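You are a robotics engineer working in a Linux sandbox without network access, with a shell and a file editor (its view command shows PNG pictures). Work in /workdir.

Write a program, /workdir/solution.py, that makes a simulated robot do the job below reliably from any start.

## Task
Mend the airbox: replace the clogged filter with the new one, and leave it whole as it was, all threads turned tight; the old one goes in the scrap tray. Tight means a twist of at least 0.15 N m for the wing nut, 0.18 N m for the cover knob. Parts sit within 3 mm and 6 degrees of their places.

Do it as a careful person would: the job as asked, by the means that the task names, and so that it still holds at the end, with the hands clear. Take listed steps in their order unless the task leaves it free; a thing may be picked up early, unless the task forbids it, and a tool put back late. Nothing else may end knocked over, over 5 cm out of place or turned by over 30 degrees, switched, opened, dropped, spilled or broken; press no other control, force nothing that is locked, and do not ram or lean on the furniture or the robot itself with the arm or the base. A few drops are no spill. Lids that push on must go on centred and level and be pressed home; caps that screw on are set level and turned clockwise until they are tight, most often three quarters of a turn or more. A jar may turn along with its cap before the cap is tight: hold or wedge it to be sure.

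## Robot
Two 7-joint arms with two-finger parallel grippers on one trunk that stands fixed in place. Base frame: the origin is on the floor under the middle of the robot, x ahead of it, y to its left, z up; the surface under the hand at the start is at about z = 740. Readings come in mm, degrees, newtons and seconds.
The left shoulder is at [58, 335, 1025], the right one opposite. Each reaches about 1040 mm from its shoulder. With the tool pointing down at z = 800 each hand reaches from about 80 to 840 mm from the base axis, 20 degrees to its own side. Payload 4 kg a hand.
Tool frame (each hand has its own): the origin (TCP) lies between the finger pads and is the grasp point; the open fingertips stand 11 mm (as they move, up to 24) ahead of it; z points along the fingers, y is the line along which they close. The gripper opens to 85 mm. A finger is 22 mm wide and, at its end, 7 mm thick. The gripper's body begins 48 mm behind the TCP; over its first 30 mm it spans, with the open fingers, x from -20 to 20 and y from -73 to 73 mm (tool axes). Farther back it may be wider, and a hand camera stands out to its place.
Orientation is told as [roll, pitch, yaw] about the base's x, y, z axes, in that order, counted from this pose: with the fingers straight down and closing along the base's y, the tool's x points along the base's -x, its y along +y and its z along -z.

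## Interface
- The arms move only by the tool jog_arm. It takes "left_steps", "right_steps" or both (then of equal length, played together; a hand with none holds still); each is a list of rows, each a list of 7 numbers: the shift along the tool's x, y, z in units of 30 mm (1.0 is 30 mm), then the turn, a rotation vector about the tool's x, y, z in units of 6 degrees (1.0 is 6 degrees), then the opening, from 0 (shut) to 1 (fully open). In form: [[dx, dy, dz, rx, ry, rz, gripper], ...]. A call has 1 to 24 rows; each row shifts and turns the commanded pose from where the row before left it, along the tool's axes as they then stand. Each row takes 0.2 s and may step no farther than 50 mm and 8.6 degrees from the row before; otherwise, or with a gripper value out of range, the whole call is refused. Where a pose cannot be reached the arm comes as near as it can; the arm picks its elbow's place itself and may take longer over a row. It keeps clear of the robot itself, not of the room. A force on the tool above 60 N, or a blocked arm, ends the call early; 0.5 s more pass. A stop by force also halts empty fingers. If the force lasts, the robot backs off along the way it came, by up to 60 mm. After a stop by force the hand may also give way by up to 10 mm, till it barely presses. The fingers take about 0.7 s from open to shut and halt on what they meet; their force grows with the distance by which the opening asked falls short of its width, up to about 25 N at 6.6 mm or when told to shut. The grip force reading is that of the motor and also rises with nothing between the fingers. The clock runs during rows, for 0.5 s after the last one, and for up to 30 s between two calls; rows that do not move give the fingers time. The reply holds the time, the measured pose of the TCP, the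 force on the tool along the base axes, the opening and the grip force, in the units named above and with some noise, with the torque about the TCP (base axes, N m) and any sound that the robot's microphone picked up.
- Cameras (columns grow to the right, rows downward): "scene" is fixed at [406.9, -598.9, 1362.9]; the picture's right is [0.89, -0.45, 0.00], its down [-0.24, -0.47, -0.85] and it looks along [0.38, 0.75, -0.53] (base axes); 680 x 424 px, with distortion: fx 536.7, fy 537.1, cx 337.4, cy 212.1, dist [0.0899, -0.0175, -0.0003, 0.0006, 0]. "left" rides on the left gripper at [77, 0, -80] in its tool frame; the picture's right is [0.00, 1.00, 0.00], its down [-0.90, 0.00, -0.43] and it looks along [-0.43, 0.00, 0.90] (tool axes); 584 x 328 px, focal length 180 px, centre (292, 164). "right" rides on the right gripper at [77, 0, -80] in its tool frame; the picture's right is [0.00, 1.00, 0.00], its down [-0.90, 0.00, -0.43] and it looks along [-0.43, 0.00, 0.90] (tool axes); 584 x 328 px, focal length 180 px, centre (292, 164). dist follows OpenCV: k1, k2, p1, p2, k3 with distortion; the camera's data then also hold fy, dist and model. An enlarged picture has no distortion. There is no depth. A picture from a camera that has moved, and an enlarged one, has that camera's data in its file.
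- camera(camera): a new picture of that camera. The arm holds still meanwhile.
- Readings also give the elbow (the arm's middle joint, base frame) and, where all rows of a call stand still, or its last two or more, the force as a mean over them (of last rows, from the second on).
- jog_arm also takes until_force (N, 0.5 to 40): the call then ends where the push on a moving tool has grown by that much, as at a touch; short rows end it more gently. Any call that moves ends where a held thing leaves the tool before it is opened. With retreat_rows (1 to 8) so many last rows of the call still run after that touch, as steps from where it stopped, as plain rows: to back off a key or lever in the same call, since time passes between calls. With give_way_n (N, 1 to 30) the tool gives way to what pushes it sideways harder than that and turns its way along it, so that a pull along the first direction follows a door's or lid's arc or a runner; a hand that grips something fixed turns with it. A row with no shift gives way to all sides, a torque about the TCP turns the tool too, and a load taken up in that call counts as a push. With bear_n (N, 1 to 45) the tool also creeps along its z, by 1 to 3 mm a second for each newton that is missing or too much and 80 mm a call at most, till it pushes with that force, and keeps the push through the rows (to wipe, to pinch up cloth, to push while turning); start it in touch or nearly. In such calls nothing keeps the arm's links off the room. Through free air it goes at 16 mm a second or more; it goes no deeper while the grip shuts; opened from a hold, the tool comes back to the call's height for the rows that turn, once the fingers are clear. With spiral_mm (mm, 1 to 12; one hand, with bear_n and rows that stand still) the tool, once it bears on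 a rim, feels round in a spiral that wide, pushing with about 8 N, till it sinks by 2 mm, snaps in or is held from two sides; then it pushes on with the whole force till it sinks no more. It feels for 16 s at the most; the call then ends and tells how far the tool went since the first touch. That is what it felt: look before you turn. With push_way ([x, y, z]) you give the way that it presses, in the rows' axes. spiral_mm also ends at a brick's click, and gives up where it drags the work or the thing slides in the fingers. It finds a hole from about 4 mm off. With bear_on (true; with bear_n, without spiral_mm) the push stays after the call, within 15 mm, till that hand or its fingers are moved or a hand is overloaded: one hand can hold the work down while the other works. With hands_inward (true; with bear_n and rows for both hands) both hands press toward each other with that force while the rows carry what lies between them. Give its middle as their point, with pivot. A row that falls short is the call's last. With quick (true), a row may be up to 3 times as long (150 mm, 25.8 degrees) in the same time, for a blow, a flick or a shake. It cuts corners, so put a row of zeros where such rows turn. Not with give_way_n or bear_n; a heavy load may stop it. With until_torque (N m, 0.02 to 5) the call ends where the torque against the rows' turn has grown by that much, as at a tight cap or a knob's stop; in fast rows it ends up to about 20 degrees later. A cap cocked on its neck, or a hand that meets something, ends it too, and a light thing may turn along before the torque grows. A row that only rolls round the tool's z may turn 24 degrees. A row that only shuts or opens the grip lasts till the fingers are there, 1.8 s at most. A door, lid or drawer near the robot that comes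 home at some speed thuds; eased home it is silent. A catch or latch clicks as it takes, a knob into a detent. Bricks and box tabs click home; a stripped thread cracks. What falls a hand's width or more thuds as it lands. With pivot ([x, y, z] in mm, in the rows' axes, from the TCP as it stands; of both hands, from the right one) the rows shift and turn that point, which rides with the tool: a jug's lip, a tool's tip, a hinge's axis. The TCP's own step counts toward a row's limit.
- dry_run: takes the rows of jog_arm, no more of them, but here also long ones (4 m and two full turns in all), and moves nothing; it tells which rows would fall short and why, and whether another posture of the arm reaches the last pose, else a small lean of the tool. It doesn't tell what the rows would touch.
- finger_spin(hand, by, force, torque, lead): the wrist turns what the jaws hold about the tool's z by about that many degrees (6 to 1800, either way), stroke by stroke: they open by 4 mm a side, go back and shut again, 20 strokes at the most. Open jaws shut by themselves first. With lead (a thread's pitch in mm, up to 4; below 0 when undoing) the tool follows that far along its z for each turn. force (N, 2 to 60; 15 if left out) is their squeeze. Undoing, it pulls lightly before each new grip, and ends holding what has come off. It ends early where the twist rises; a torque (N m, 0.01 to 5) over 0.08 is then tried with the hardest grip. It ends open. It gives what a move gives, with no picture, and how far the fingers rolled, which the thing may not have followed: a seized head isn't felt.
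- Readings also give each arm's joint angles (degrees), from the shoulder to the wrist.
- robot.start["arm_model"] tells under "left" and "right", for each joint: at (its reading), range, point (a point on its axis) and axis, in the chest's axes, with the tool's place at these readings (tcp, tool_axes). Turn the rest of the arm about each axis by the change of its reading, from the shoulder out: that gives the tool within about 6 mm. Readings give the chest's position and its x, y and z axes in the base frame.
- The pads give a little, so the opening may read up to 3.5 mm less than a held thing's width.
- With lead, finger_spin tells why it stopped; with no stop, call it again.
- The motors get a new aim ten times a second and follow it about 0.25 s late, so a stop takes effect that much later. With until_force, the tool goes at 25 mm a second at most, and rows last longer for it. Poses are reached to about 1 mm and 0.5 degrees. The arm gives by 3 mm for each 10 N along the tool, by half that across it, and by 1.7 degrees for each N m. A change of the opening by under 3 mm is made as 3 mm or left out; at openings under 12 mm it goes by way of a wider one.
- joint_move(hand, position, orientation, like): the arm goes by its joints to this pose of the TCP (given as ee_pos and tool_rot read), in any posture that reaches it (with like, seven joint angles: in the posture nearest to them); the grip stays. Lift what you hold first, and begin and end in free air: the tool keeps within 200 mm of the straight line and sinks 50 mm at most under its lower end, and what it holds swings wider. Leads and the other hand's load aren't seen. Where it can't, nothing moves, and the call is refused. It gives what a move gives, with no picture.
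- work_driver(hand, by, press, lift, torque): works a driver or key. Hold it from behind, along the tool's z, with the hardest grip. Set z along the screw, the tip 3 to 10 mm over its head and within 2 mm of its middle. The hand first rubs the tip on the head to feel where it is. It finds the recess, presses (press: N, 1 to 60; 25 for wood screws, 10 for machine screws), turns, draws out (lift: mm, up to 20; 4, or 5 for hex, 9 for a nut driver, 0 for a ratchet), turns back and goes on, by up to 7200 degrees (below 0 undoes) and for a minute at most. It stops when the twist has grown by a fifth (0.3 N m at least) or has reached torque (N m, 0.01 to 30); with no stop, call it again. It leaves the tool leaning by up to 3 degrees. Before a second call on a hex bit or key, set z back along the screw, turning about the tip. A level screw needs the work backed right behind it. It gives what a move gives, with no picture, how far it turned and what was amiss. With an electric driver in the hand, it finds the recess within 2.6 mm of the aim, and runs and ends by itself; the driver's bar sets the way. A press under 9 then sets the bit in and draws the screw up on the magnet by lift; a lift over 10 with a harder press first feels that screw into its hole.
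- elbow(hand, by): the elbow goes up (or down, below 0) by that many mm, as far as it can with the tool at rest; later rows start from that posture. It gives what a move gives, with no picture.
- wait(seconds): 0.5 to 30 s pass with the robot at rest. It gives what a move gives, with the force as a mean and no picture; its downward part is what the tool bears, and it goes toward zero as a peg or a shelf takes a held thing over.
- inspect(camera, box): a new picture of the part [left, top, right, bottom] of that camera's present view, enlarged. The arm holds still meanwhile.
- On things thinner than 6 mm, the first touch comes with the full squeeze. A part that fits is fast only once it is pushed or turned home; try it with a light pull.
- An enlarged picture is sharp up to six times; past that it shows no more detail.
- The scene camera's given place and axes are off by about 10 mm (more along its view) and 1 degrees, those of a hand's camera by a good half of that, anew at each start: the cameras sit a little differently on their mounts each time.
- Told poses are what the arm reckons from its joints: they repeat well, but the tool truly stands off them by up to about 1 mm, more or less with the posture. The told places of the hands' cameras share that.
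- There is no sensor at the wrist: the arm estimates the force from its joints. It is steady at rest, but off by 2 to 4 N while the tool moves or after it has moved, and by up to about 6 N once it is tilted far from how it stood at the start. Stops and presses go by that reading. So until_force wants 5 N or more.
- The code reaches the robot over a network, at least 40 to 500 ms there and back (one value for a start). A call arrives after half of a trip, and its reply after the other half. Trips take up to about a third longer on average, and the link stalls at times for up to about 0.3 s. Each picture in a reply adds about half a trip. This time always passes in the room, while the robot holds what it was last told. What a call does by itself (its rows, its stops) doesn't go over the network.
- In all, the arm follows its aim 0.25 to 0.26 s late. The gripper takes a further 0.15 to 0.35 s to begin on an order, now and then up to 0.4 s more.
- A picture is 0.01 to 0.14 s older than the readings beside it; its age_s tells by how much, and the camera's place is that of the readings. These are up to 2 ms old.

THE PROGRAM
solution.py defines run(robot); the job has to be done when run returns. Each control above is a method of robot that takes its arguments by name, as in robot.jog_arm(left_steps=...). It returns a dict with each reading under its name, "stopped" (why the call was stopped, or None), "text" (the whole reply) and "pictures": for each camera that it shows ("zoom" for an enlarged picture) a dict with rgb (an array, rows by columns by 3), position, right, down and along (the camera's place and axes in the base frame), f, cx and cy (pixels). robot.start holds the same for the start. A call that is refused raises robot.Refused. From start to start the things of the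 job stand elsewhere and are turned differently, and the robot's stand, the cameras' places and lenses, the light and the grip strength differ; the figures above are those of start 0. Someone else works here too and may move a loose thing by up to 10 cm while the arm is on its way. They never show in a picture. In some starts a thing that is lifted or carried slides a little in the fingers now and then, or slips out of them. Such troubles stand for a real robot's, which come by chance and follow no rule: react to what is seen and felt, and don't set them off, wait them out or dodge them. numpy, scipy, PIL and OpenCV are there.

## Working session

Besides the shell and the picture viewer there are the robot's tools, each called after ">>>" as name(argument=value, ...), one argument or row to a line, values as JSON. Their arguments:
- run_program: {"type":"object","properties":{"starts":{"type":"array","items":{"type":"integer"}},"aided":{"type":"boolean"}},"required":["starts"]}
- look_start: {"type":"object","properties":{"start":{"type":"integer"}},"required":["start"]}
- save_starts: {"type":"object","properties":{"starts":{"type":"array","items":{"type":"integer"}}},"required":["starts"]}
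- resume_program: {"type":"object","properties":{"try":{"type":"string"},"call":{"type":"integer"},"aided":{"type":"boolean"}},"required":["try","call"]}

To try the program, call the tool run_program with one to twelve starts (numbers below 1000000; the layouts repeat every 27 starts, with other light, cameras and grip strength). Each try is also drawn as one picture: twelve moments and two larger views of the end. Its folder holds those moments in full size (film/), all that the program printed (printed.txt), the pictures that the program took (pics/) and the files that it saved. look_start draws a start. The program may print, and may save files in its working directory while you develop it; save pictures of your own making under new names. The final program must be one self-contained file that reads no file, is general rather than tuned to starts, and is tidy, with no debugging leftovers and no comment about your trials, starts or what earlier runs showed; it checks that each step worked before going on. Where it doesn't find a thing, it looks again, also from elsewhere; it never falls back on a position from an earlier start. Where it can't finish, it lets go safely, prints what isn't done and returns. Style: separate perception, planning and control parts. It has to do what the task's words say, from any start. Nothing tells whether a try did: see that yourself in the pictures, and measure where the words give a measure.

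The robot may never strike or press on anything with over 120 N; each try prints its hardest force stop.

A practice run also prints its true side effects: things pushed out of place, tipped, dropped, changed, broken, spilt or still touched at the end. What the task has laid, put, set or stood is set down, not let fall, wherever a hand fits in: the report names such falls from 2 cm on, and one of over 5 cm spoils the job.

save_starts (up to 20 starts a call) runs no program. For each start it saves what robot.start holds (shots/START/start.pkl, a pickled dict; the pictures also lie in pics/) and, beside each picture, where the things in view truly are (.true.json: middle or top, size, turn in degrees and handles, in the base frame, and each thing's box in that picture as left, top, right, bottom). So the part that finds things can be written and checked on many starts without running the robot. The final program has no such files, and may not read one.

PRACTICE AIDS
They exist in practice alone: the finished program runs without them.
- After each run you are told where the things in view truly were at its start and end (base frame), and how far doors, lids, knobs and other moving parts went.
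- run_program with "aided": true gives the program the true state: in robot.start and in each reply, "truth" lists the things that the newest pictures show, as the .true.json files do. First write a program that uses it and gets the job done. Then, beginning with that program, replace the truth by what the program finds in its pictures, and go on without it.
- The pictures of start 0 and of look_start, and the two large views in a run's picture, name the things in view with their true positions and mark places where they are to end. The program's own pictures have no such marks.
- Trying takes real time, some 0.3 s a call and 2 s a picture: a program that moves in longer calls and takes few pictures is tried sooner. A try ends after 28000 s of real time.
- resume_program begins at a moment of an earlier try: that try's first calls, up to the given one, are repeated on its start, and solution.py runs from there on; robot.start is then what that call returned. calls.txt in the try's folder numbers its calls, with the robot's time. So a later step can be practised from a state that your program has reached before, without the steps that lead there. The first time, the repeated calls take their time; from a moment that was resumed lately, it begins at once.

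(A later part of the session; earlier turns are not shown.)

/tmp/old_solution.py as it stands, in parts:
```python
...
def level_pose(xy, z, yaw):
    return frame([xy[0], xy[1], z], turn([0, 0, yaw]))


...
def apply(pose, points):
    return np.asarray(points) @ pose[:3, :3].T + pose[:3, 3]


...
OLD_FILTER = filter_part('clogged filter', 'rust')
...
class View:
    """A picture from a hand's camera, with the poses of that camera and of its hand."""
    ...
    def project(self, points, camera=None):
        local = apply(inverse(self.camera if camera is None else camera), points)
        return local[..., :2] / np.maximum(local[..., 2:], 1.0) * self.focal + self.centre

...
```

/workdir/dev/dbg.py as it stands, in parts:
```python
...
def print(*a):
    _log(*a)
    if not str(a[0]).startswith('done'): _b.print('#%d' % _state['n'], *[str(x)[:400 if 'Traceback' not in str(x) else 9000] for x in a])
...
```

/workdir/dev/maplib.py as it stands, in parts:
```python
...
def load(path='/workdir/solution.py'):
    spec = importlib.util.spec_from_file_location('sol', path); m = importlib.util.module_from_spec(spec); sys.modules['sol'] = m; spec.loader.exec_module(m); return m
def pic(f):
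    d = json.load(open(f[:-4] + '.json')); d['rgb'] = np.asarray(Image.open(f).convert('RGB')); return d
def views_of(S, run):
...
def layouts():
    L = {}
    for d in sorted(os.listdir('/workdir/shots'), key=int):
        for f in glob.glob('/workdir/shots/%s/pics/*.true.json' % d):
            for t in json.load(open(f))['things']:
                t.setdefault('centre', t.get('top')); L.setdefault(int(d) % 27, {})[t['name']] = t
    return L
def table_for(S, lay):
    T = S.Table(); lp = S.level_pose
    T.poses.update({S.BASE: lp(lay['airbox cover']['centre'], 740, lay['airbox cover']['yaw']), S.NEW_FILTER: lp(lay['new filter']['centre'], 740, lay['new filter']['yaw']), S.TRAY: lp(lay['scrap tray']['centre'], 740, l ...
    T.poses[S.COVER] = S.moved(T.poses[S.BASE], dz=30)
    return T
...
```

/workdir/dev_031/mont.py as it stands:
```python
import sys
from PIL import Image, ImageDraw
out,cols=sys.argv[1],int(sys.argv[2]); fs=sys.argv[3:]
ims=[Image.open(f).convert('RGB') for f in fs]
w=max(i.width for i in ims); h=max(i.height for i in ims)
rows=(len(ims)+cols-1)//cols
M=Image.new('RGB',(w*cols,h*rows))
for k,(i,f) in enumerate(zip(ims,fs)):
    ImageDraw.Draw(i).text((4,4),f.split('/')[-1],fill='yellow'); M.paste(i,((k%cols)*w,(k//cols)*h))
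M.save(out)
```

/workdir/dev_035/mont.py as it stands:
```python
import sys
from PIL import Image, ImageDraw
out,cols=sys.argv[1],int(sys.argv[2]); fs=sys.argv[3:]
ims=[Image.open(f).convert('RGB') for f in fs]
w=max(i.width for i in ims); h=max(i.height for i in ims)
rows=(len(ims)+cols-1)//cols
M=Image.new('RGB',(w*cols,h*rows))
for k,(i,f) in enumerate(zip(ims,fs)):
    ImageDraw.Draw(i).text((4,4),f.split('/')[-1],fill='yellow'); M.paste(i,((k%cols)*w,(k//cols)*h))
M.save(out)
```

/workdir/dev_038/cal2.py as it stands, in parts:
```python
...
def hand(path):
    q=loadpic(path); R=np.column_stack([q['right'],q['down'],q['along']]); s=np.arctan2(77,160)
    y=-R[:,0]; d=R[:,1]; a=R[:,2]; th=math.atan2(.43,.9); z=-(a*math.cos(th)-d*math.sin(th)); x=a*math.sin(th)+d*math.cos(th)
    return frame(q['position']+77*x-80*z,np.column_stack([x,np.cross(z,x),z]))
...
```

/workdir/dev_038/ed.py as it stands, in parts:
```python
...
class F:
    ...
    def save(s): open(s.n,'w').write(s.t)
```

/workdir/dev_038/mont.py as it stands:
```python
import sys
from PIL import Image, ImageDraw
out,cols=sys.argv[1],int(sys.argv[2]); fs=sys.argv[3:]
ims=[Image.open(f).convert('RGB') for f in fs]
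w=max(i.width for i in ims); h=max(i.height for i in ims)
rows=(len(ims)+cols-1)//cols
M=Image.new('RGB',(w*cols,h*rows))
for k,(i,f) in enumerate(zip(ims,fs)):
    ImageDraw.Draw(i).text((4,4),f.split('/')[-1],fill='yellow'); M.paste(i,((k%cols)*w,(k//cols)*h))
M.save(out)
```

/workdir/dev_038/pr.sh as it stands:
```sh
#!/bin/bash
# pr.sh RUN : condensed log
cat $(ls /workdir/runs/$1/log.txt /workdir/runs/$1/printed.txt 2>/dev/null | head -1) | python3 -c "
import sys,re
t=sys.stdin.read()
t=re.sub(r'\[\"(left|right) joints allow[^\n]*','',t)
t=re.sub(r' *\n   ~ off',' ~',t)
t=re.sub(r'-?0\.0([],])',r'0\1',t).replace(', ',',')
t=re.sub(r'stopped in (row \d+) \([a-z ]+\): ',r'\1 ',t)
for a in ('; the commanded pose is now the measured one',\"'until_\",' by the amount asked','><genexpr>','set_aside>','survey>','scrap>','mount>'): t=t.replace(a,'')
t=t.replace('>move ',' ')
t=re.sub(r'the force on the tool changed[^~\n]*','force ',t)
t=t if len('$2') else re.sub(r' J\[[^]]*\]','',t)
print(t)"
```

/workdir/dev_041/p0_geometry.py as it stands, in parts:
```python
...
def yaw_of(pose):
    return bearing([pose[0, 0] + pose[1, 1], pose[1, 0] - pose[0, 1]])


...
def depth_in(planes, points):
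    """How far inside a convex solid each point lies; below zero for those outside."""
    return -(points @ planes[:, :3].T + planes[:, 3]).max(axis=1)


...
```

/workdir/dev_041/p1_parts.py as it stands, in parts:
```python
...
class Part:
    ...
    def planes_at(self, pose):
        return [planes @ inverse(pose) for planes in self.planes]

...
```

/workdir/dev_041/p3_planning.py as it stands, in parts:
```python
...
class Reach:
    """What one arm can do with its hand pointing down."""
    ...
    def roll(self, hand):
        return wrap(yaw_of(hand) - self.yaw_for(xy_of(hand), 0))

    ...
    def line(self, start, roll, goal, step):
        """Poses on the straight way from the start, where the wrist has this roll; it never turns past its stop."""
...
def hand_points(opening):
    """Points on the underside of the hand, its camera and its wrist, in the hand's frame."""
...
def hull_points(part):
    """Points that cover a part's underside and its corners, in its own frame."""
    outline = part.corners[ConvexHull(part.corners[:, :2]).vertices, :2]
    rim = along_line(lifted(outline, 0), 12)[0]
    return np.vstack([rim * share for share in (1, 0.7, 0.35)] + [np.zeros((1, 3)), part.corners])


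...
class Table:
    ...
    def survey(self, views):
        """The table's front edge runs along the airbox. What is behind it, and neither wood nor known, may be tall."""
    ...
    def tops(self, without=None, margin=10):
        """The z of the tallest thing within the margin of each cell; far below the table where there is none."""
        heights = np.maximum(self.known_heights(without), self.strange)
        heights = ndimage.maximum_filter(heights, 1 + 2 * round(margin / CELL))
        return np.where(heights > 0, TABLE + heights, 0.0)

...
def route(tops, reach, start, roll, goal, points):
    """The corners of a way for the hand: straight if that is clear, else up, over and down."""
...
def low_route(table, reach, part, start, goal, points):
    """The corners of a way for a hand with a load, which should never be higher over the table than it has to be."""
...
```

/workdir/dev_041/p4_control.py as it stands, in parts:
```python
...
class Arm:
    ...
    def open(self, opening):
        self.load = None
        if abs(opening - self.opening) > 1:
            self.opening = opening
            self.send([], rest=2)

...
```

>>> run_program(
  starts=[2018,3000,3001,3002,3003,3004,3005,3006,3007,3008,3009,3010],
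  aided=true,
)

```text
start 2018: the program ran to its end; ended at 1208 s after 555 calls; force stops 0; side effects: none; picture: runs/043_start2018/film.png
truly, at the start (base frame, mm): new filter middle [557.0, -246.0, 765.0], turned 144.0 degrees; airbox cover middle [650.0, -50.0, 819.0], turned -90.0 degrees; cover knob middle [650.0, -50.0, 878.0], turned -90.0 degrees; scrap tray top [555.0, 149.0, 744.0], turned -86.0 degrees; scrap tray middle [555.0, 149.0, 755.0], turned -86.0 degrees
truly, at the end (base frame, mm): new filter middle [650.0, -49.0, 795.0], turned -90.0 degrees; airbox cover middle [650.0, -49.0, 819.0], turned -90.0 degrees; cover knob middle [650.0, -50.0, 878.0], turned -98.0 degrees; clogged filter middle [553.0, 148.0, 769.0], turned 94.0 degrees; scrap tray top [555.0, 149.0, 744.0], turned -86.0 degrees; scrap tray middle [555.0, 149.0, 755.0], turned -86.0 degrees
#234 the clogged filter left the fingers; looking for it again
#555 real seconds 1568

start 3000: the program ran to its end; ended at 1216 s after 532 calls; force stops 0; side effects: none; picture: runs/043_start3000/film.png
truly, at the start (base frame, mm): new filter middle [779.0, -283.0, 765.0], turned -173.0 degrees; airbox cover middle [650.0, 0.0, 819.0], turned -90.0 degrees; cover knob middle [650.0, 0.0, 878.0], turned -90.0 degrees; scrap tray top [676.0, 203.0, 744.0], turned -108.0 degrees
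truly, at the end (base frame, mm): new filter middle [651.0, 1.0, 795.0], turned -90.0 degrees; airbox cover middle [650.0, 0.0, 819.0], turned -90.0 degrees; cover knob middle [650.0, 0.0, 878.0], turned -101.0 degrees; clogged filter middle [667.0, 208.0, 769.0], turned -109.0 degrees; scrap tray top [676.0, 203.0, 744.0], turned -108.0 degrees
#532 real seconds 1599

start 3001: the program ran to its end; ended at 1132 s after 545 calls; force stops 0; side effects: none; picture: runs/043_start3001/film.png
truly, at the start (base frame, mm): new filter middle [648.0, -74.0, 765.0], turned -37.0 degrees; airbox cover middle [600.0, 100.0, 819.0], turned -90.0 degrees; cover knob middle [600.0, 100.0, 878.0], turned -90.0 degrees; scrap tray top [646.0, 369.0, 744.0], turned -110.0 degrees
truly, at the end (base frame, mm): new filter middle [600.0, 100.0, 795.0], turned -90.0 degrees; airbox cover middle [600.0, 100.0, 819.0], turned -90.0 degrees; cover knob middle [600.0, 100.0, 878.0], turned -105.0 degrees; clogged filter middle [648.0, 371.0, 769.0], turned 70.0 degrees; scrap tray middle [646.0, 369.0, 755.0], turned -110.0 degrees
#233 the new filter is not as it was; looking for it again
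#280 the new filter left the fingers; looking for it again
#289 the new filter was missed by the fingers; looking for it again
#545 real seconds 1494

start 3002: the program ran to its end; ended at 1200 s after 486 calls; force stops 0; side effects: none; picture: runs/043_start3002/film.png
truly, at the start (base frame, mm): new filter middle [472.0, -18.0, 765.0], turned 122.0 degrees; airbox cover middle [600.0, 0.0, 819.0], turned -90.0 degrees; cover knob middle [600.0, 0.0, 878.0], turned -90.0 degrees; scrap tray top [471.0, 183.0, 744.0], turned -83.0 degrees; scrap tray middle [471.0, 183.0, 755.0], turned -83.0 degrees
truly, at the end (base frame, mm): new filter middle [600.0, -1.0, 795.0], turned 90.0 degrees; airbox cover middle [601.0, 0.0, 819.0], turned -90.0 degrees; cover knob middle [600.0, 0.0, 878.0], turned -98.0 degrees; clogged filter middle [491.0, 159.0, 769.0], turned -84.0 degrees; scrap tray top [471.0, 183.0, 744.0], turned -83.0 degrees; scrap tray middle [471.0, 183.0, 755.0], turned -83.0 degrees
#486 real seconds 1493

start 3003: the program ran to its end; ended at 1012 s after 499 calls; force stops 0; side effects: none; picture: runs/043_start3003/film.png
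truly, at the start (base frame, mm): new filter middle [802.0, 268.0, 765.0], turned 24.0 degrees; airbox cover middle [566.0, 424.0, 819.0], turned -45.0 degrees; cover knob middle [566.0, 424.0, 878.0], turned -45.0 degrees; scrap tray top [478.0, 659.0, 744.0], turned -55.0 degrees; scrap tray middle [478.0, 659.0, 755.0], turned -55.0 degrees; leaflet middle [719.0, 716.0, 873.0], turned -42.0 degrees
truly, at the end (base frame, mm): new filter middle [566.0, 425.0, 795.0], turned -45.0 degrees; airbox cover middle [566.0, 424.0, 819.0], turned -45.0 degrees; cover knob middle [566.0, 424.0, 878.0], turned -61.0 degrees; clogged filter middle [477.0, 661.0, 769.0], turned 124.0 degrees; scrap tray middle [478.0, 659.0, 755.0], turned -55.0 degrees; leaflet middle [719.0, 716.0, 873.0], turned -42.0 degrees
#499 real seconds 1371

start 3004: the program ran to its end; ended at 1216 s after 517 calls; force stops 0; side effects: none; picture: runs/043_start3004/film.png
truly, at the start (base frame, mm): new filter middle [504.0, -309.0, 765.0], turned -148.0 degrees; airbox cover middle [650.0, -50.0, 819.0], turned -90.0 degrees; cover knob middle [650.0, -50.0, 878.0], turned -90.0 degrees; scrap tray top [729.0, 200.0, 744.0], turned -126.0 degrees
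truly, at the end (base frame, mm): new filter middle [650.0, -49.0, 795.0], turned -90.0 degrees; airbox cover middle [650.0, -49.0, 819.0], turned -90.0 degrees; cover knob middle [650.0, -50.0, 878.0], turned -109.0 degrees; clogged filter middle [729.0, 202.0, 769.0], turned -126.0 degrees; scrap tray top [729.0, 200.0, 744.0], turned -126.0 degrees
#517 real seconds 1573

start 3005: the program ran to its end; ended at 1141 s after 560 calls; force stops 0; side effects: none; picture: runs/043_start3005/film.png
truly, at the start (base frame, mm): new filter middle [542.0, 5.0, 765.0], turned 167.0 degrees; airbox cover middle [650.0, 50.0, 819.0], turned -90.0 degrees; cover knob middle [650.0, 50.0, 878.0], turned -90.0 degrees; scrap tray top [608.0, 256.0, 744.0], turned -111.0 degrees; scrap tray middle [608.0, 256.0, 755.0], turned -111.0 degrees
truly, at the end (base frame, mm): new filter middle [651.0, 50.0, 795.0], turned 90.0 degrees; airbox cover middle [651.0, 50.0, 819.0], turned -90.0 degrees; cover knob middle [650.0, 50.0, 878.0], turned -108.0 degrees; scrap tray middle [606.0, 258.0, 755.0], turned -112.0 degrees
#231 the clogged filter left the fingers; looking for it again
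#560 real seconds 1523

start 3006: the program ran to its end; ended at 1120 s after 498 calls; force stops 0; side effects: none; picture: runs/043_start3006/film.png
truly, at the start (base frame, mm): new filter middle [614.0, -378.0, 765.0], turned 7.0 degrees; airbox cover middle [600.0, -100.0, 819.0], turned -90.0 degrees; cover knob middle [600.0, -100.0, 878.0], turned -90.0 degrees; scrap tray top [651.0, 144.0, 744.0], turned -74.0 degrees; scrap tray middle [651.0, 144.0, 755.0], turned -74.0 degrees
truly, at the end (base frame, mm): new filter middle [601.0, -99.0, 795.0], turned 90.0 degrees; airbox cover middle [601.0, -100.0, 819.0], turned -90.0 degrees; cover knob middle [600.0, -100.0, 878.0], turned -110.0 degrees; clogged filter middle [652.0, 146.0, 769.0], turned 106.0 degrees; scrap tray top [651.0, 144.0, 744.0], turned -74.0 degrees
#498 real seconds 1456

start 3007: the program ran to its end; ended at 1141 s after 477 calls; force stops 0; side effects: none; picture: runs/043_start3007/film.png
truly, at the start (base frame, mm): new filter middle [493.0, -169.0, 765.0], turned 26.0 degrees; airbox cover middle [600.0, -50.0, 819.0], turned -90.0 degrees; cover knob middle [600.0, -50.0, 878.0], turned -90.0 degrees; scrap tray top [468.0, 167.0, 744.0], turned -117.0 degrees; scrap tray middle [468.0, 167.0, 755.0], turned -117.0 degrees
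truly, at the end (base frame, mm): new filter middle [601.0, -50.0, 795.0], turned 89.0 degrees; airbox cover middle [600.0, -50.0, 819.0], turned -90.0 degrees; cover knob middle [600.0, -50.0, 878.0], turned -107.0 degrees; clogged filter middle [469.0, 170.0, 769.0], turned -117.0 degrees; scrap tray top [468.0, 167.0, 744.0], turned -117.0 degrees; scrap tray middle [468.0, 167.0, 755.0], turned -117.0 degrees
#477 real seconds 1507

start 3008: the program ran to its end; ended at 1152 s after 483 calls; force stops 0; side effects: none; picture: runs/043_start3008/film.png
truly, at the start (base frame, mm): new filter middle [499.0, 40.0, 765.0], turned -176.0 degrees; airbox cover middle [650.0, 100.0, 819.0], turned -90.0 degrees; cover knob middle [650.0, 100.0, 878.0], turned -90.0 degrees; scrap tray top [644.0, 351.0, 744.0], turned -95.0 degrees; scrap tray middle [644.0, 351.0, 755.0], turned -95.0 degrees
truly, at the end (base frame, mm): new filter middle [650.0, 100.0, 795.0], turned 90.0 degrees; airbox cover middle [651.0, 100.0, 819.0], turned -90.0 degrees; cover knob middle [650.0, 100.0, 878.0], turned -93.0 degrees; clogged filter middle [643.0, 351.0, 769.0], turned 85.0 degrees; scrap tray middle [644.0, 351.0, 755.0], turned -95.0 degrees
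#483 real seconds 1505

start 3009: the program ran to its end; ended at 1060 s after 494 calls; force stops 0; side effects: none; picture: runs/043_start3009/film.png
truly, at the start (base frame, mm): new filter middle [579.0, -227.0, 765.0], turned 12.0 degrees; airbox cover middle [600.0, -50.0, 819.0], turned -90.0 degrees; cover knob middle [600.0, -50.0, 878.0], turned -90.0 degrees; scrap tray top [683.0, 160.0, 744.0], turned -98.0 degrees
truly, at the end (base frame, mm): new filter middle [601.0, -50.0, 795.0], turned 90.0 degrees; airbox cover middle [600.0, -50.0, 819.0], turned -90.0 degrees; cover knob middle [600.0, -50.0, 878.0], turned -104.0 degrees; clogged filter middle [678.0, 158.0, 769.0], turned 82.0 degrees; scrap tray top [683.0, 160.0, 744.0], turned -98.0 degrees
#494 real seconds 1400

start 3010: the program ran to its end; ended at 1036 s after 493 calls; force stops 0; side effects: none; picture: runs/043_start3010/film.png
truly, at the start (base frame, mm): new filter middle [611.0, -232.0, 765.0], turned 120.0 degrees; airbox cover middle [600.0, 0.0, 819.0], turned -90.0 degrees; cover knob middle [600.0, 0.0, 878.0], turned -90.0 degrees; scrap tray top [489.0, 236.0, 744.0], turned -82.0 degrees; scrap tray middle [489.0, 236.0, 755.0], turned -82.0 degrees
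truly, at the end (base frame, mm): new filter middle [601.0, 0.0, 795.0], turned 90.0 degrees; airbox cover middle [601.0, 0.0, 819.0], turned -90.0 degrees; cover knob middle [600.0, 0.0, 878.0], turned -102.0 degrees; clogged filter middle [489.0, 235.0, 769.0], turned -82.0 degrees; scrap tray middle [489.0, 236.0, 755.0], turned -82.0 degrees
#493 real seconds 1345
```

```bash
cd /workdir/dev; cat cl.sh; W=200 ./cl.sh 043_start3001 272 300 | grep -v MOUNT; echo; grep -E "LOC.*(clogged|scrap tray)" ../runs/043_start3002/log.txt | cut -c1-220;  grep -E "LOC.*(clogged|scrap tray)" ../runs/043_start3000/log.txt | cut -c1-220
```

```text
#!/bin/bash
# cl.sh RUN FROM TO [J]: very condensed log
./pr.sh $1 $4 | awk -v a=$2 -v b=$3 '{ if (match($0,/#[0-9]+/)) n=substr($0,RSTART+1,RLENGTH-1)+0; if (n>=a && n<=b) print }' | sed -E 's/recover>//; s/stand_up>stand_up>/su>/; s/search>search>//; s/set_down>set_down/sd/; s/lower_onto_stud>lower_onto_stud/los/; s/ t[0-9]+ / /; s/ n[0-9]+ d\[[^]]*\] r-?[0-9]+ / /; s/ Mz[-0-9.]*//; s/ ~ \[[^]]*\] \[[^]]*\]//; s/hand_over>go_over>go/ho/' | cut -c1-${W:-190}
#272 l pick_up>grasp>close_in g66 {force': 12} -> [479.5,454.2,805.2] [0.1,0,-164.6] F[-0.7,-1.2,-0.7] w66.5 
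#273 l pick_up>grasp>close_in>shut_on g0  -> [479.4,454.3,805.2] [0,-0.1,-164.6] F[-0.6,-1.5,-0.7] w54.0 
#274 l pick_up>shift g0  -> [479.3,454.5,835.1] [0.1,0,-164.7] F[-0.3,-0.5,-0.9] w54.0 h 29.9
   LOC #275 pick_up>check_hold new filter ok shares [0.87,0.87,0.87] col 0.94 pose [479.88,454.73,769.55,0.07,-0.13,-164.59] inhand [-0.27,0.01,-65.34,0,-0.08,0.02] TRUE [480,455.0] 770.0 15.0 0
#276 l lower_onto_stud>travel>go>follow g0  -> [583.0,154.5,950.8] [0.1,-0.2,102.0] F[0.1,-0.1,-0.7] w54.0  
#277 l lower_onto_stud>travel>go>follow g0  -> [600.2,100.1,953.6] [0.1,-0.1,90.3] F[-0.3,0.9,-0.4] w54.0 h 148.2
   LOC #278 lower_onto_stud>check_hold new filter ok shares [0.88,0.88,0.87] col 0.95 pose [600.32,100,886.4,0.05,-0.2,90.37] inhand [-0.25,0,-67.31,0,-0.29,-0.03] TRUE [600,100] 886.0 -90.0 0
#279 l lower_onto_stud g0  -> [600,100,955.3] [0,0,90.4] F[-1.3,0.7,-0.2] w54.0 h 148.0
#280 l lower_onto_stud g0 {force': 7} -> [599.8,100.3,936.6] [-0.1,0.3,90.4] F[-0.8,-0.5,0.3] w6.7 STOP row 5 the held thing left the tool h 129.3
the new filter left the fingers; looking for it again
#281 l back_off>let_go>open g66  -> [599.6,100.3,936.1] [0,0.2,90.4] F[-1.8,-0.3,-0.5] w66.5 
#282 l seen_on_stud>ho g66  -> [600,100.3,913.6] [0,0.2,90.4] F[-0.4,0.7,-0.5] w66.5 
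   LOC #283 seen_on_stud>look new filter ok shares [0.63,0.63,0.51] col 0.9 pose [594.23,100.93,779.62,0,0,81.43] TRUE [592.0,101.0] 777.0 -90.0 2
#284 l take_off>find_on_stud>seen_on_stud>ho g66  -> [599.9,100.2,913.3] [0,0.2,90.4] F[-0.5,0.8,-0.7] w66.5 
   LOC #285 take_off>find_on_stud>seen_on_stud>look new filter ok shares [0.61,0.56,0.52] col 0.88 pose [594.54,100.85,779.39,0,0,80.44] TRUE [592.0,101.0] 777.0 -90.0 2
#286 l take_off>grasp>travel>go g66  -> [593.8,100.6,913.1] [-0.1,0.2,80.4] F[0.1,0,-0.1] w66.5 
#287 l take_off>grasp g66  -> [594.3,100.6,856.8] [0,0.2,80.6] F[-0.4,0.9,-0.4] w66.5 
#288 l take_off>grasp>close_in g66 {force': 12} -> [594.2,100.4,844.1] [0,0.2,80.6] F[-0.3,0.2,0.6] w66.5 
#289 l take_off>grasp>close_in>shut_on g0  -> [605.9,97.2,852.4] [-2.1,0.2,80.4] F[-1.4,0.4,-0.2] w21.6 STOP row 2 the held thing left the tool 
the new filter was missed by the fingers; looking for it again
#290 l back_off>let_go>open g66  -> [605.9,97.2,852.4] [-2.1,0.2,80.4] F[-1.7,0.6,0.1] w65.5 
#291 l back_off>let_go>withdraw g66  -> [603.6,97.9,892.8] [-2.2,0.2,80.4] F[0,0.3,0.1] w65.5 
#292 l back_off>let_go>withdraw g66  -> [603.6,97.5,935.3] [-2.1,0.2,80.4] F[-0.1,0.1,0.1] w65.5 
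#293 l seen_on_stud>ho g66  -> [599.6,100.4,913.3] [0.1,0.1,80.5] F[-1.0,-0.3,1.0] w65.5 
   LOC #294 seen_on_stud>look new filter ok shares [0.95,0.95,0.95] col 1.0 pose [600.1,100.82,774.19,0,0,81.54] TRUE [600,100] 774.0 -99.0 0
#295 l take_off>find_on_stud>seen_on_stud>ho g66  -> [599.6,100.1,913.4] [0,0.1,80.4] F[-1.2,0,1.0] w65.5 
   LOC #296 take_off>find_on_stud>seen_on_stud>look new filter ok shares [0.95,0.95,0.95] col 0.99 pose [600.12,100.84,774.13,0,0,81.61] TRUE [600,100] 774.0 -99.0 0
#297 l take_off>grasp>travel>go g66  -> [599.5,99.9,913.4] [0.1,0.1,81.4] F[-0.1,-0.9,-0.9] w65.5 
#298 l take_off>grasp g66  -> [599.0,100.9,852.5] [0,0.1,81.4] F[-0.3,-0.6,-0.2] w65.5 
#299 l take_off>grasp>close_in g66 {force': 12} -> [599.1,100.5,839.3] [0.1,0.1,81.4] F[-1.0,-1.0,1.1] w65.5 
#300 l take_off>grasp>close_in>settle g66  -> [599.7,101.2,839.4] [0,0.1,81.4] F[-1.2,0,0.2] w65.5 

   LOC #6 survey>scan>look scrap tray ok shares [0.91, 0.89, 0.89] col 0.88 pose [471.91, 177.76, 744.0, -0.0, 0.0, 97.33] TRUE [471.0, 183.0] 740.0 -83.0 0
   LOC #209 scrap>find_on_table>look scrap tray ok shares [0.96, 0.96, 0.96] col 0.95 pose [471.57, 182.49, 739.99, -0.0, -0.0, 97.24] TRUE [471.0, 183.0] 740.0 -83.0 0
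   LOC #212 scrap>take_off>find_on_stud>seen_on_stud>look clogged filter ok shares [0.93, 0.93, 0.93] col 0.99 pose [600.68, -0.19, 769.85, -0.0, -0.0, -89.98] TRUE [600.0, 0.0] 770.0 -90.0 0
   LOC #219 scrap>take_off>check_hold clogged filter ok shares [0.74, 0.73, 0.67] col 0.96 pose [601.2, -0.21, 887.66, 0.08, 0.09, -89.98] inhand [-0.27, -0.04, -64.87, -0.01, 0.05, -179.94] TRUE [600.0, 0.0] 888.0 -90.0
   LOC #228 scrap>find_on_table>look clogged filter ok shares [0.83, 0.83, 0.83] col 1.0 pose [472.52, 182.09, 744.18, 0.0, 0.0, -82.71] TRUE [472.0, 182.0] 744.0 -83.0 0
   LOC #230 scrap>find_on_table>look scrap tray ok shares [0.97, 0.97, 0.97] col 0.91 pose [471.53, 182.21, 740.08, -0.0, -0.0, 97.31] TRUE [471.0, 183.0] 740.0 -83.0 0
   LOC #9 survey>scan>look scrap tray ok shares [0.8, 0.73, 0.6] col 0.94 pose [672.28, 188.04, 737.93, -0.0, 0.0, 71.47]
   LOC #214 scrap>take_off>find_on_stud>seen_on_stud>look clogged filter ok shares [0.91, 0.9, 0.9] col 0.95 pose [651.6, -0.95, 770.23, -0.0, -0.0, -90.05] TRUE [650.0, 0.0] 770.0 -90.0 0
   LOC #221 scrap>take_off>check_hold clogged filter ok shares [0.83, 0.83, 0.82] col 0.82 pose [652.04, -0.54, 887.51, 0.18, -0.29, -89.96] inhand [-0.11, -0.03, -65.63, 0.0, -0.33, -0.04] TRUE [651.0, 0.0] 888.0 -90.0 
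   LOC #234 scrap>find_on_table>look scrap tray ok shares [0.95, 0.82, 0.78] col 0.83 pose [666.0, 203.22, 731.7, 0.0, 0.0, 71.39] TRUE [676.0, 203.0] 740.0 -108.0 0
   LOC #236 scrap>pick_up>find_on_table>look clogged filter ok shares [0.91, 0.91, 0.91] col 0.62 pose [486.4, 10.49, 730.86, -0.0, -0.0, -142.51] TRUE [495.0, 4.0] 740.0 -142.0 0
   LOC #251 scrap>find_on_table>look clogged filter ok shares [0.93, 0.92, 0.92] col 0.83 pose [656.9, 207.28, 735.36, -0.0, -0.0, -108.84] TRUE [667.0, 208.0] 744.0 -109.0 0
   LOC #253 scrap>find_on_table>look scrap tray ok shares [0.85, 0.85, 0.85] col 0.69 pose [666.31, 204.76, 731.53, -0.0, 0.0, 71.28] TRUE [676.0, 203.0] 740.0 -108.0 0
```

```bash
cd /workdir/dev; W=150 ./cl.sh 043_start3002 228 246 | grep -v MOUNT; ls ../runs/043_start3002/film; cat > t26.py <<'E'
from maplib import *
from PIL import ImageDraw
d = '043_start3002'; tray = np.array([480, 170, 790.]); ims = []
for f in sorted(glob.glob('/workdir/runs/%s/pics/*_zoom.json' % d), key=lambda f: int(f.split('/')[-1].split('_')[0])):
    if int(f.split('/')[-1].split('_')[0]) < 255: continue
    c = json.load(open(f)); r = tray - c['position']; z = r @ c['along']
    u = np.array([r @ c['right'], r @ c['down']]) / z * c['f'] + [c['cx'], c['cy']]; im = Image.open(f[:-4] + 'png')
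    if z > 0 and (np.abs(u / im.size - .5) < .55).all(): print(f.split('/')[-1], u.round())
E
python3 t26.py; ls ../runs/043_start3002/pics | grep true | head -3
```

```text
   LOC #228 find_on_table>look clogged filter ok shares [0.83,0.83,0.83] col 1.0 pose [472.52,182.09,744.18,0,0,-82.71] TRUE [472.0,182.0] 744.0 -83.0
#229 l find_on_table>travel>go g66  -> [471.1,182.9,910.3] [-0.1,0.1,97.2] F[-0.2,-0.2,-1.0] w66.5 
   LOC #230 find_on_table>look scrap tray ok shares [0.97,0.97,0.97] col 0.91 pose [471.53,182.21,740.08,0,0,97.31] TRUE [471.0,183.0] 740.0 -83.0 0
done: put the clogged filter in the tray
#231 l pick_up>find_on_table>travel>go g66  -> [473.6,-21.4,850.2] [0,0.2,121.3] F[0.1,-0.3,0.4] w66.5 
   LOC #232 pick_up>find_on_table>look new filter ok shares [0.88,0.88,0.88] col 1.0 pose [472.45,-18.1,739.65,0,0,121.71] TRUE [472.0,-18.0] 740.0 12
#233 l pick_up>grasp>travel>go g66  -> [472.6,-18.1,850.8] [0.1,0.2,121.9] F[0.1,0.1,0.6] w66.5 
#234 l pick_up>grasp g66  -> [472.6,-18.2,818.7] [0,0.2,121.9] F[-1.3,-1.4,-0.3] w66.5 
#235 l pick_up>grasp>close_in g66 {force': 12} -> [472.4,-18.0,805.8] [0,0.2,121.9] F[-1.2,-0.3,-0.5] w66.5 
#236 l pick_up>grasp>close_in>shut_on g0  -> [472.4,-18.2,806.0] [0,0.2,121.8] F[-1.1,-0.3,-0.6] w54.0 
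#237 l pick_up>shift g0  -> [472.2,-18.1,835.8] [0,0.2,121.8] F[-1.6,-0.9,-1.6] w54.0 h 29.8
   LOC #238 pick_up>check_hold new filter ok shares [0.89,0.89,0.89] col 0.97 pose [472.71,-17.73,769.6,0.05,-0.02,121.83] inhand [0.97,-0.08,-66.21,0
#239 l lower_onto_stud>travel>go>follow g0  -> [599.9,-1.2,954.5] [-0.1,0.4,90] F[-1.6,0.1,-0.8] w54.0 h 148.3
   LOC #240 lower_onto_stud>check_hold new filter ok shares [0.9,0.9,0.89] col 0.97 pose [600.79,-0.64,888.94,-0.05,0.2,89.83] inhand [0.9,-0.08,-66.1
#241 l lower_onto_stud g0  -> [599.9,-1.2,954.8] [0,0.4,89.8] F[-1.1,-0.4,-1.1] w54.0 h 148.6
#242 l lower_onto_stud g0 {force': 7} -> [599.8,-2.0,858.4] [0,0.3,89.8] F[-1.0,0.3,0.2] w54.0  
#243 l lower_onto_stud g0 {force': 7} -> [600.1,-1.8,850.9] [0,0.4,89.8] F[-1.8,0.1,0.4] w54.0 h 44.7
#244 l lower_onto_stud>lower>shift g0 {force': 7} -> [599.9,-2.0,844.9] [0,0.4,89.8] F[-1.6,-0.1,0.9] w54.0 h 38.7
#245 l lower_onto_stud>settle g0  -> [600.9,-1.2,844.1] [0,0.4,89.8] F[-1.5,-0.5,0.4] w54.0 h 37.9
#246 l lower_onto_stud>settle g0  -> [600,-0.3,844.7] [0,0.4,89.8] F[-1.6,-0.8,-0.2] w54.0 h 38.5
00_0s.png
01_38s.png
02_94s.png
03_144s.png
04_200s.png
05_275s.png
06_421s.png
07_585s.png
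08_722s.png
09_846s.png
10_1041s.png
11_1200s.png
263_zoom.json [438. 226.]
272_zoom.json [284. 139.]
274_zoom.json [287. 157.]
285_zoom.json [439. 227.]
313_zoom.json [126. 340.]
435_zoom.json [486. 323.]
441_zoom.json [464. 264.]
443_zoom.json [400. 196.]
461_zoom.json [464. 330.]
```

View /workdir/runs/043_start3002/film.png

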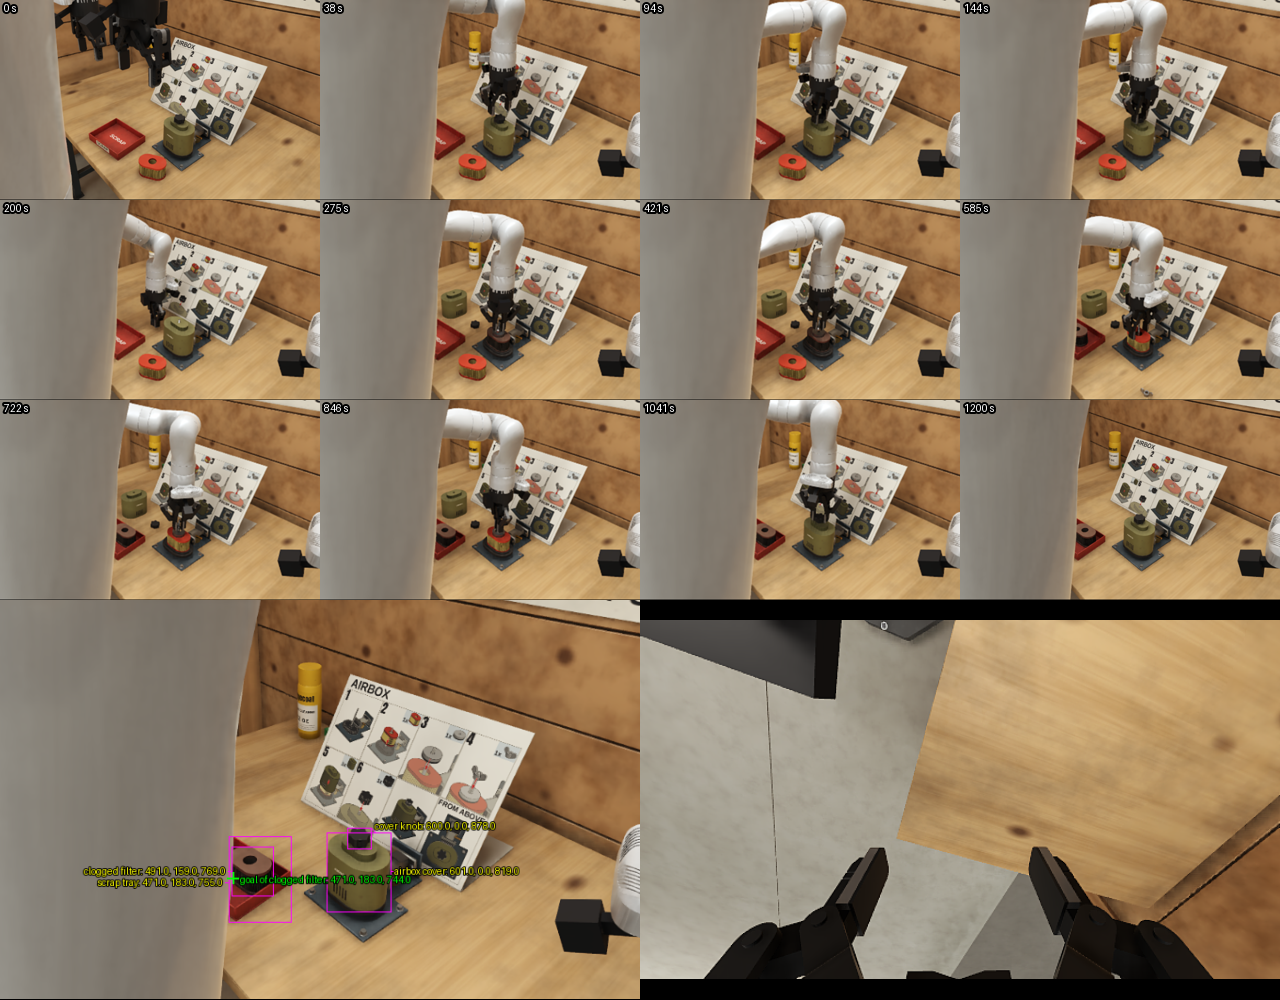

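```bash
cd /workdir/dev; grep -E "^#[0-9]+ t(5[89]|6[0-9]|7[012])[0-9] " ../runs/043_start3002/log.txt | sed -E 's/ n[0-9]+ d.*-> / /; s/ F\[.*//' | awk '{print $1,$2,$3,$5,$6,$7}' | awk 'NR%2==0' | tr '\n' ';' | cut -c1-2500
```

```text
#248 t581 l [599.3, -1.2, 844.2];#250 t587 l [600.2, -1.0, 836.0];#252 t591 l [599.7, -1.6, 866.3];#255 t595 l [600.6, -0.3, 912.8];#258 t601 l [496.5, 348.9, 829.2];#260 t604 l [496.3, 349.2, 763.7];#262 t608 l [495.4, 349.5, 765.1];#265 t617 l [599.5, -0.4, 911.9];#268 t621 l [599.5, -0.7, 905.6];#270 t624 l [600.6, -0.5, 905.8];#272 t626 l [599.9, 0.2, 907.4];#274 t632 l [599.2, -0.6, 868.7];#276 t635 l [600.9, 0.0, 869.4];#278 t638 l [599.5, -0.1, 869.8];#280 t643 l [599.9, -0.3, 847.2];#282 t648 l [600.2, -0.3, 844.9];#284 t652 l [600.0, -0.4, 875.6];#287 t656 l [600.6, 0.4, 912.8];#289 t660 l [495.0, -145.0, 829.4];#292 t664 l [494.9, -145.1, 786.9];#294 t668 l [494.7, -145.8, 766.7];#297 t676 l [600.8, -0.4, 914.8];#300 t680 l [600.6, -0.1, 908.9];#302 t683 l [600.8, -0.0, 909.2];#304 t685 l [600.1, 0.5, 909.3];#306 t692 l [600.7, 0.4, 871.7];#308 t694 l [600.9, 0.4, 872.1];#310 t700 l [600.3, 0.4, 864.5];#312 t707 l [599.6, -0.6, 863.6];#314 t712 l [599.6, -0.6, 863.7];#316 t719 l [600.2, 0.1, 863.3];#318 t724 l [600.6, -0.5, 863.4];#320 t729 l [599.7, -0.3, 862.4];
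```

```bash
cd /workdir/dev; ls ../runs/043_start3002/pics | grep png | awk -F_ '$1>235 && $1<330' | tr '\n' ' '; cat > t26.py <<'E'
from maplib import *
from PIL import ImageDraw
S = load('/tmp/old_solution.py'); d = '043_start3002'; ims = []
for n in sys.argv[1:]:
    f = '/workdir/runs/%s/pics/%s_zoom.png' % (d, n); p = pic(f); v = S.View(p, S.CAMERA_MOUNT, np.eye(4), np.zeros(3), 85); im = Image.fromarray(p['rgb']); dr = ImageDraw.Draw(im)
    for xy, c in (([472, 182], 'cyan'), ([491, 159], 'yellow')):
        dr.polygon([tuple(q) for q in v.project(S.apply(S.level_pose(xy, 744, -83), S.OLD_FILTER.lines[0]))], outline=c)
    dr.text((4, 4), n + ' ' + str(v.hand[:3, 3].round()), fill='yellow'); im.save('/tmp/v%s.png' % n); ims.append('/tmp/v%s.png' % n)
os.system('python3 mont.py /tmp/m.png 2 ' + ' '.join(ims))
E
python3 t26.py 263 272 274 285; W=170 ./cl.sh 043_start3002 255 267 | grep -v MOUNT
```

```text
239_zoom.png 250_zoom.png 252_zoom.png 255_zoom.png 263_zoom.png 272_zoom.png 274_zoom.png 276_zoom.png 283_zoom.png 285_zoom.png 300_zoom.png 303_zoom.png 310_zoom.png 313_zoom.png #255 l pick_up>open g60  -> [600.6,-0.3,912.8] [0,0.3,90.3] F[-0.8,0.6,-1.2] w60.5 
#256 l pick_up>find_on_table>travel>go g60  -> [495.8,349.3,828.7] [0.2,-0.3,-145.0] F[-1.4,-0.9,-1.5] w60.5 
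   LOC #257 pick_up>find_on_table>look sealing plate ok shares [0.92,0.92,0.92] col 1.0 pose [496.08,349.79,740.48,0,0,-23.08] TRUE [495.0,349.0] 740.0 -28.0 0
#258 l pick_up>grasp>travel>go g60  -> [496.5,348.9,829.2] [0.1,-0.2,-143.8] F[-1.1,-1.2,-1.6] w60.5 
#259 l pick_up>grasp g60  -> [495.9,349.0,777.0] [0,-0.3,-143.8] F[-0.8,0.7,-0.2] w60.5 
#260 l pick_up>grasp>close_in g60 {force': 12} -> [496.3,349.2,763.7] [0.1,-0.2,-143.8] F[-1.6,0.2,0.2] w60.5 
#261 l pick_up>grasp>close_in>settle g60  -> [495.6,349.7,765.1] [0.1,-0.2,-143.8] F[-1.8,0,-0.7] w60.5 
#262 l pick_up>grasp>close_in>shut_on g0  -> [495.4,349.5,765.1] [0.1,-0.2,-143.8] F[-1.9,0.4,-0.7] w41.5 
#263 l pick_up>shift g0  -> [495.4,349.3,793.8] [0.1,-0.2,-143.8] F[-1.1,0.7,-0.8] w41.5 h 28.7
   LOC #264 pick_up>check_hold sealing plate ok shares [0.85,0.85,0.85] col 1.0 pose [495.7,349.51,769.4,-0.22,-0.08,-23.83] inhand [0.06,-0.1,-24.8,0.01,-0.09,120.01] TR
#265 l lower_onto_stud>travel>go>follow g0  -> [599.5,-0.4,911.9] [0.2,0.2,150.1] F[-1.6,1.3,-1.6] w41.5 h 147.1
   LOC #266 lower_onto_stud>check_hold sealing plate ok shares [0.87,0.86,0.86] col 1.0 pose [600.17,-0.64,887.59,0.13,-0.35,-89.84] inhand [0.13,-0.09,-24.82,0.01,-0.09,
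#267 l lower_onto_stud g0  -> [599.4,-0.5,912.3] [0.1,0.2,150.2] F[-1.3,1.4,-1.1] w41.5 h 147.5
```

View /tmp/m.png

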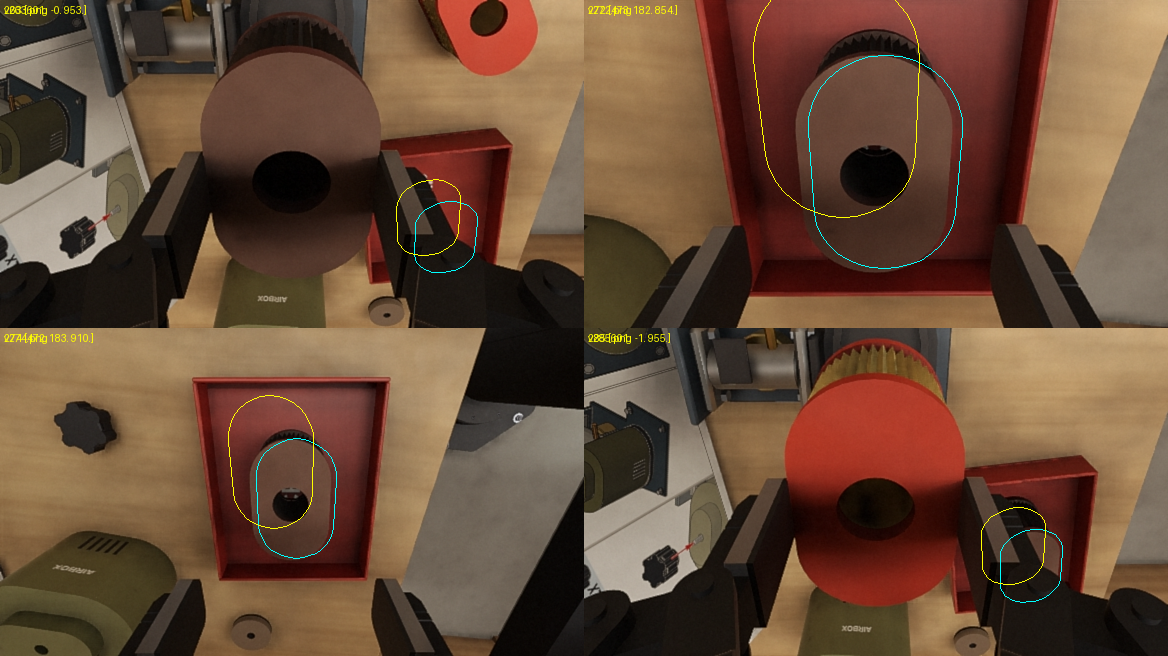

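```bash
cd /workdir/dev; grep -E "LOC.*set_aside>find_on_table" ../runs/043_start3002/log.txt | sed -E 's/shares.*pose//' | cut -c1-150; grep -E "^#265 " ../runs/043_start3002/log.txt | cut -c1-200; python3 t26.py 303 310 313 435 >/dev/null
```

```text
   LOC #87 set_aside>find_on_table>look cover knob ok  [629.98, 155.32, 740.44, -0.0, 0.0, 162.46] TRUE [629.0, 155.0] 740.0 162.0 0
   LOC #106 set_aside>find_on_table>look cover ok  [629.63, 290.0, 739.9, -0.0, 0.0, -4.5] TRUE [629.0, 290.0] 740.0 -5.0 0
   LOC #187 set_aside>find_on_table>look wing nut ok  [495.26, -146.3, 741.86, -0.0, 0.0, -70.51] TRUE [494.0, -145.0] 740.0 -71.0 0
   LOC #207 set_aside>find_on_table>look sealing plate ok  [496.18, 349.52, 740.42, -0.0, 0.0, -25.31] TRUE [495.0, 349.0] 740.0 -28.0 0
#265 t617 l mount>lower_onto_stud>travel>go>follow n24 d[-81.3, 335.3, 117.5] r-66 g0  -> [599.5, -0.4, 911.9] [0.2, 0.2, 150.1] F[-1.6, 1.3, -1.6] Mz0.09 w41.5 J[51,57,55,54,-44,86,20]  
```

View /tmp/m.png

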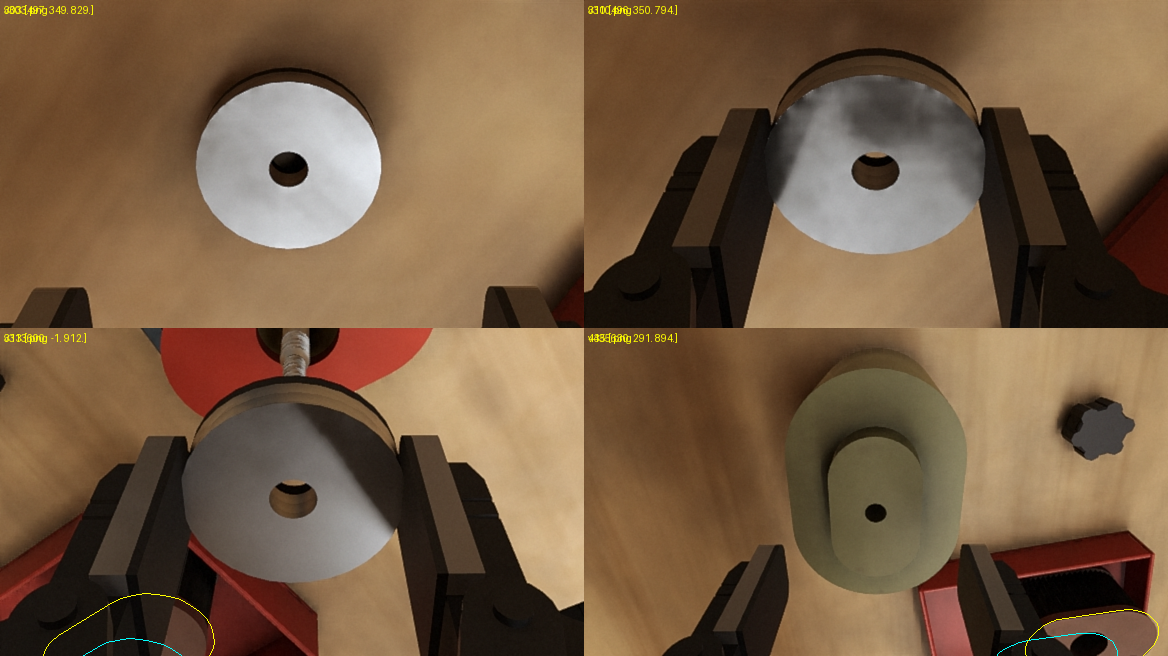

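```bash
cd /workdir/dev; cat p0_geometry.py p1_parts.py p2_perception.py p3_planning.py p4_control.py p5_job.py > /tmp/cur.py; cat > t27.py <<'E'
from maplib import *
S = load('/tmp/cur.py'); L = layouts(); lp = S.level_pose
T = table_for(S, L[3002 % 27]); T.survey(views_of(S, '/workdir/runs/043_start3002'))
T.poses.update({S.KNOB: lp([630, 155], 740, 162), S.COVER: lp([630, 290], 740, -4.5), S.NUT: lp([495, -146], 740, -70), S.OLD_FILTER: lp([472.5, 182], 744, -83), S.NEW_FILTER: lp([600, 0], 770, 90)})
reach = S.Reach(np.array([58, 335, 1025.])); held = lp([0, 0], -24.8, 120)
pts = np.vstack([S.hand_points(41.5), S.apply(held, S.hull_points(S.PLATE))])
start, goal = lp([495.4, 349.3], 795, -143.8), lp([599.5, -0.4], 912.5, 150.1)
corners = S.low_route(T, reach, S.PLATE, start, goal, pts)
planes = S.OLD_FILTER.planes_at(T.poses[S.OLD_FILTER])[0]
for c in corners: print(c[:3, 3].round(), round(S.yaw_of(c)), 'gap to the filter', round(-S.depth_in(planes, S.apply(c, pts)).max(), 1))
print('fetch'); T.poses[S.PLATE] = lp([496, 349], 740, 0)
s, g = lp([600, 0], 912.8, 90.3), lp([496, 349], 830, -145); pts = S.hand_points(60)
print([c[:3, 3].round() for c in S.route(np.maximum(T.tops(), 790), reach, s, reach.roll(s), g, pts)], min(round(-S.depth_in(planes, S.apply(c, pts)).max(), 1) for c in reach.line(s, reach.roll(s), g, 10)))
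E
python3 t27.py
```

```text
[495. 349. 795.] -144 gap to the filter 65.7
[501. 332. 788.] -147 gap to the filter 50.9
[506. 314. 803.] -151 gap to the filter 53.7
[511. 297. 803.] -155 gap to the filter 42.0
[516. 279. 803.] -158 gap to the filter 34.0
[521. 262. 803.] -162 gap to the filter 30.2
[527. 244. 803.] -166 gap to the filter 24.4
[532. 227. 803.] -169 gap to the filter 19.7
[537. 209. 803.] -173 gap to the filter 19.6
[542. 192. 803.] -176 gap to the filter 22.5
[547. 174. 803.] 180 gap to the filter 25.5
[553. 157. 803.] 177 gap to the filter 30.5
[558. 139. 803.] 174 gap to the filter 39.1
[563. 122. 803.] 171 gap to the filter 50.2
[568. 105. 826.] 168 gap to the filter 63.8
[573.  87. 853.] 165 gap to the filter 77.4
[579.  70. 853.] 162 gap to the filter 90.2
[584.  52. 911.] 159 gap to the filter 108.8
[589.  35. 911.] 156 gap to the filter 123.2
[594.  17. 911.] 153 gap to the filter 136.9
[600.  -0. 912.] 150 gap to the filter 153.6
[600.  -0. 912.] 150 gap to the filter 153.6
fetch
[array([496., 349., 830.])] 33.5
```

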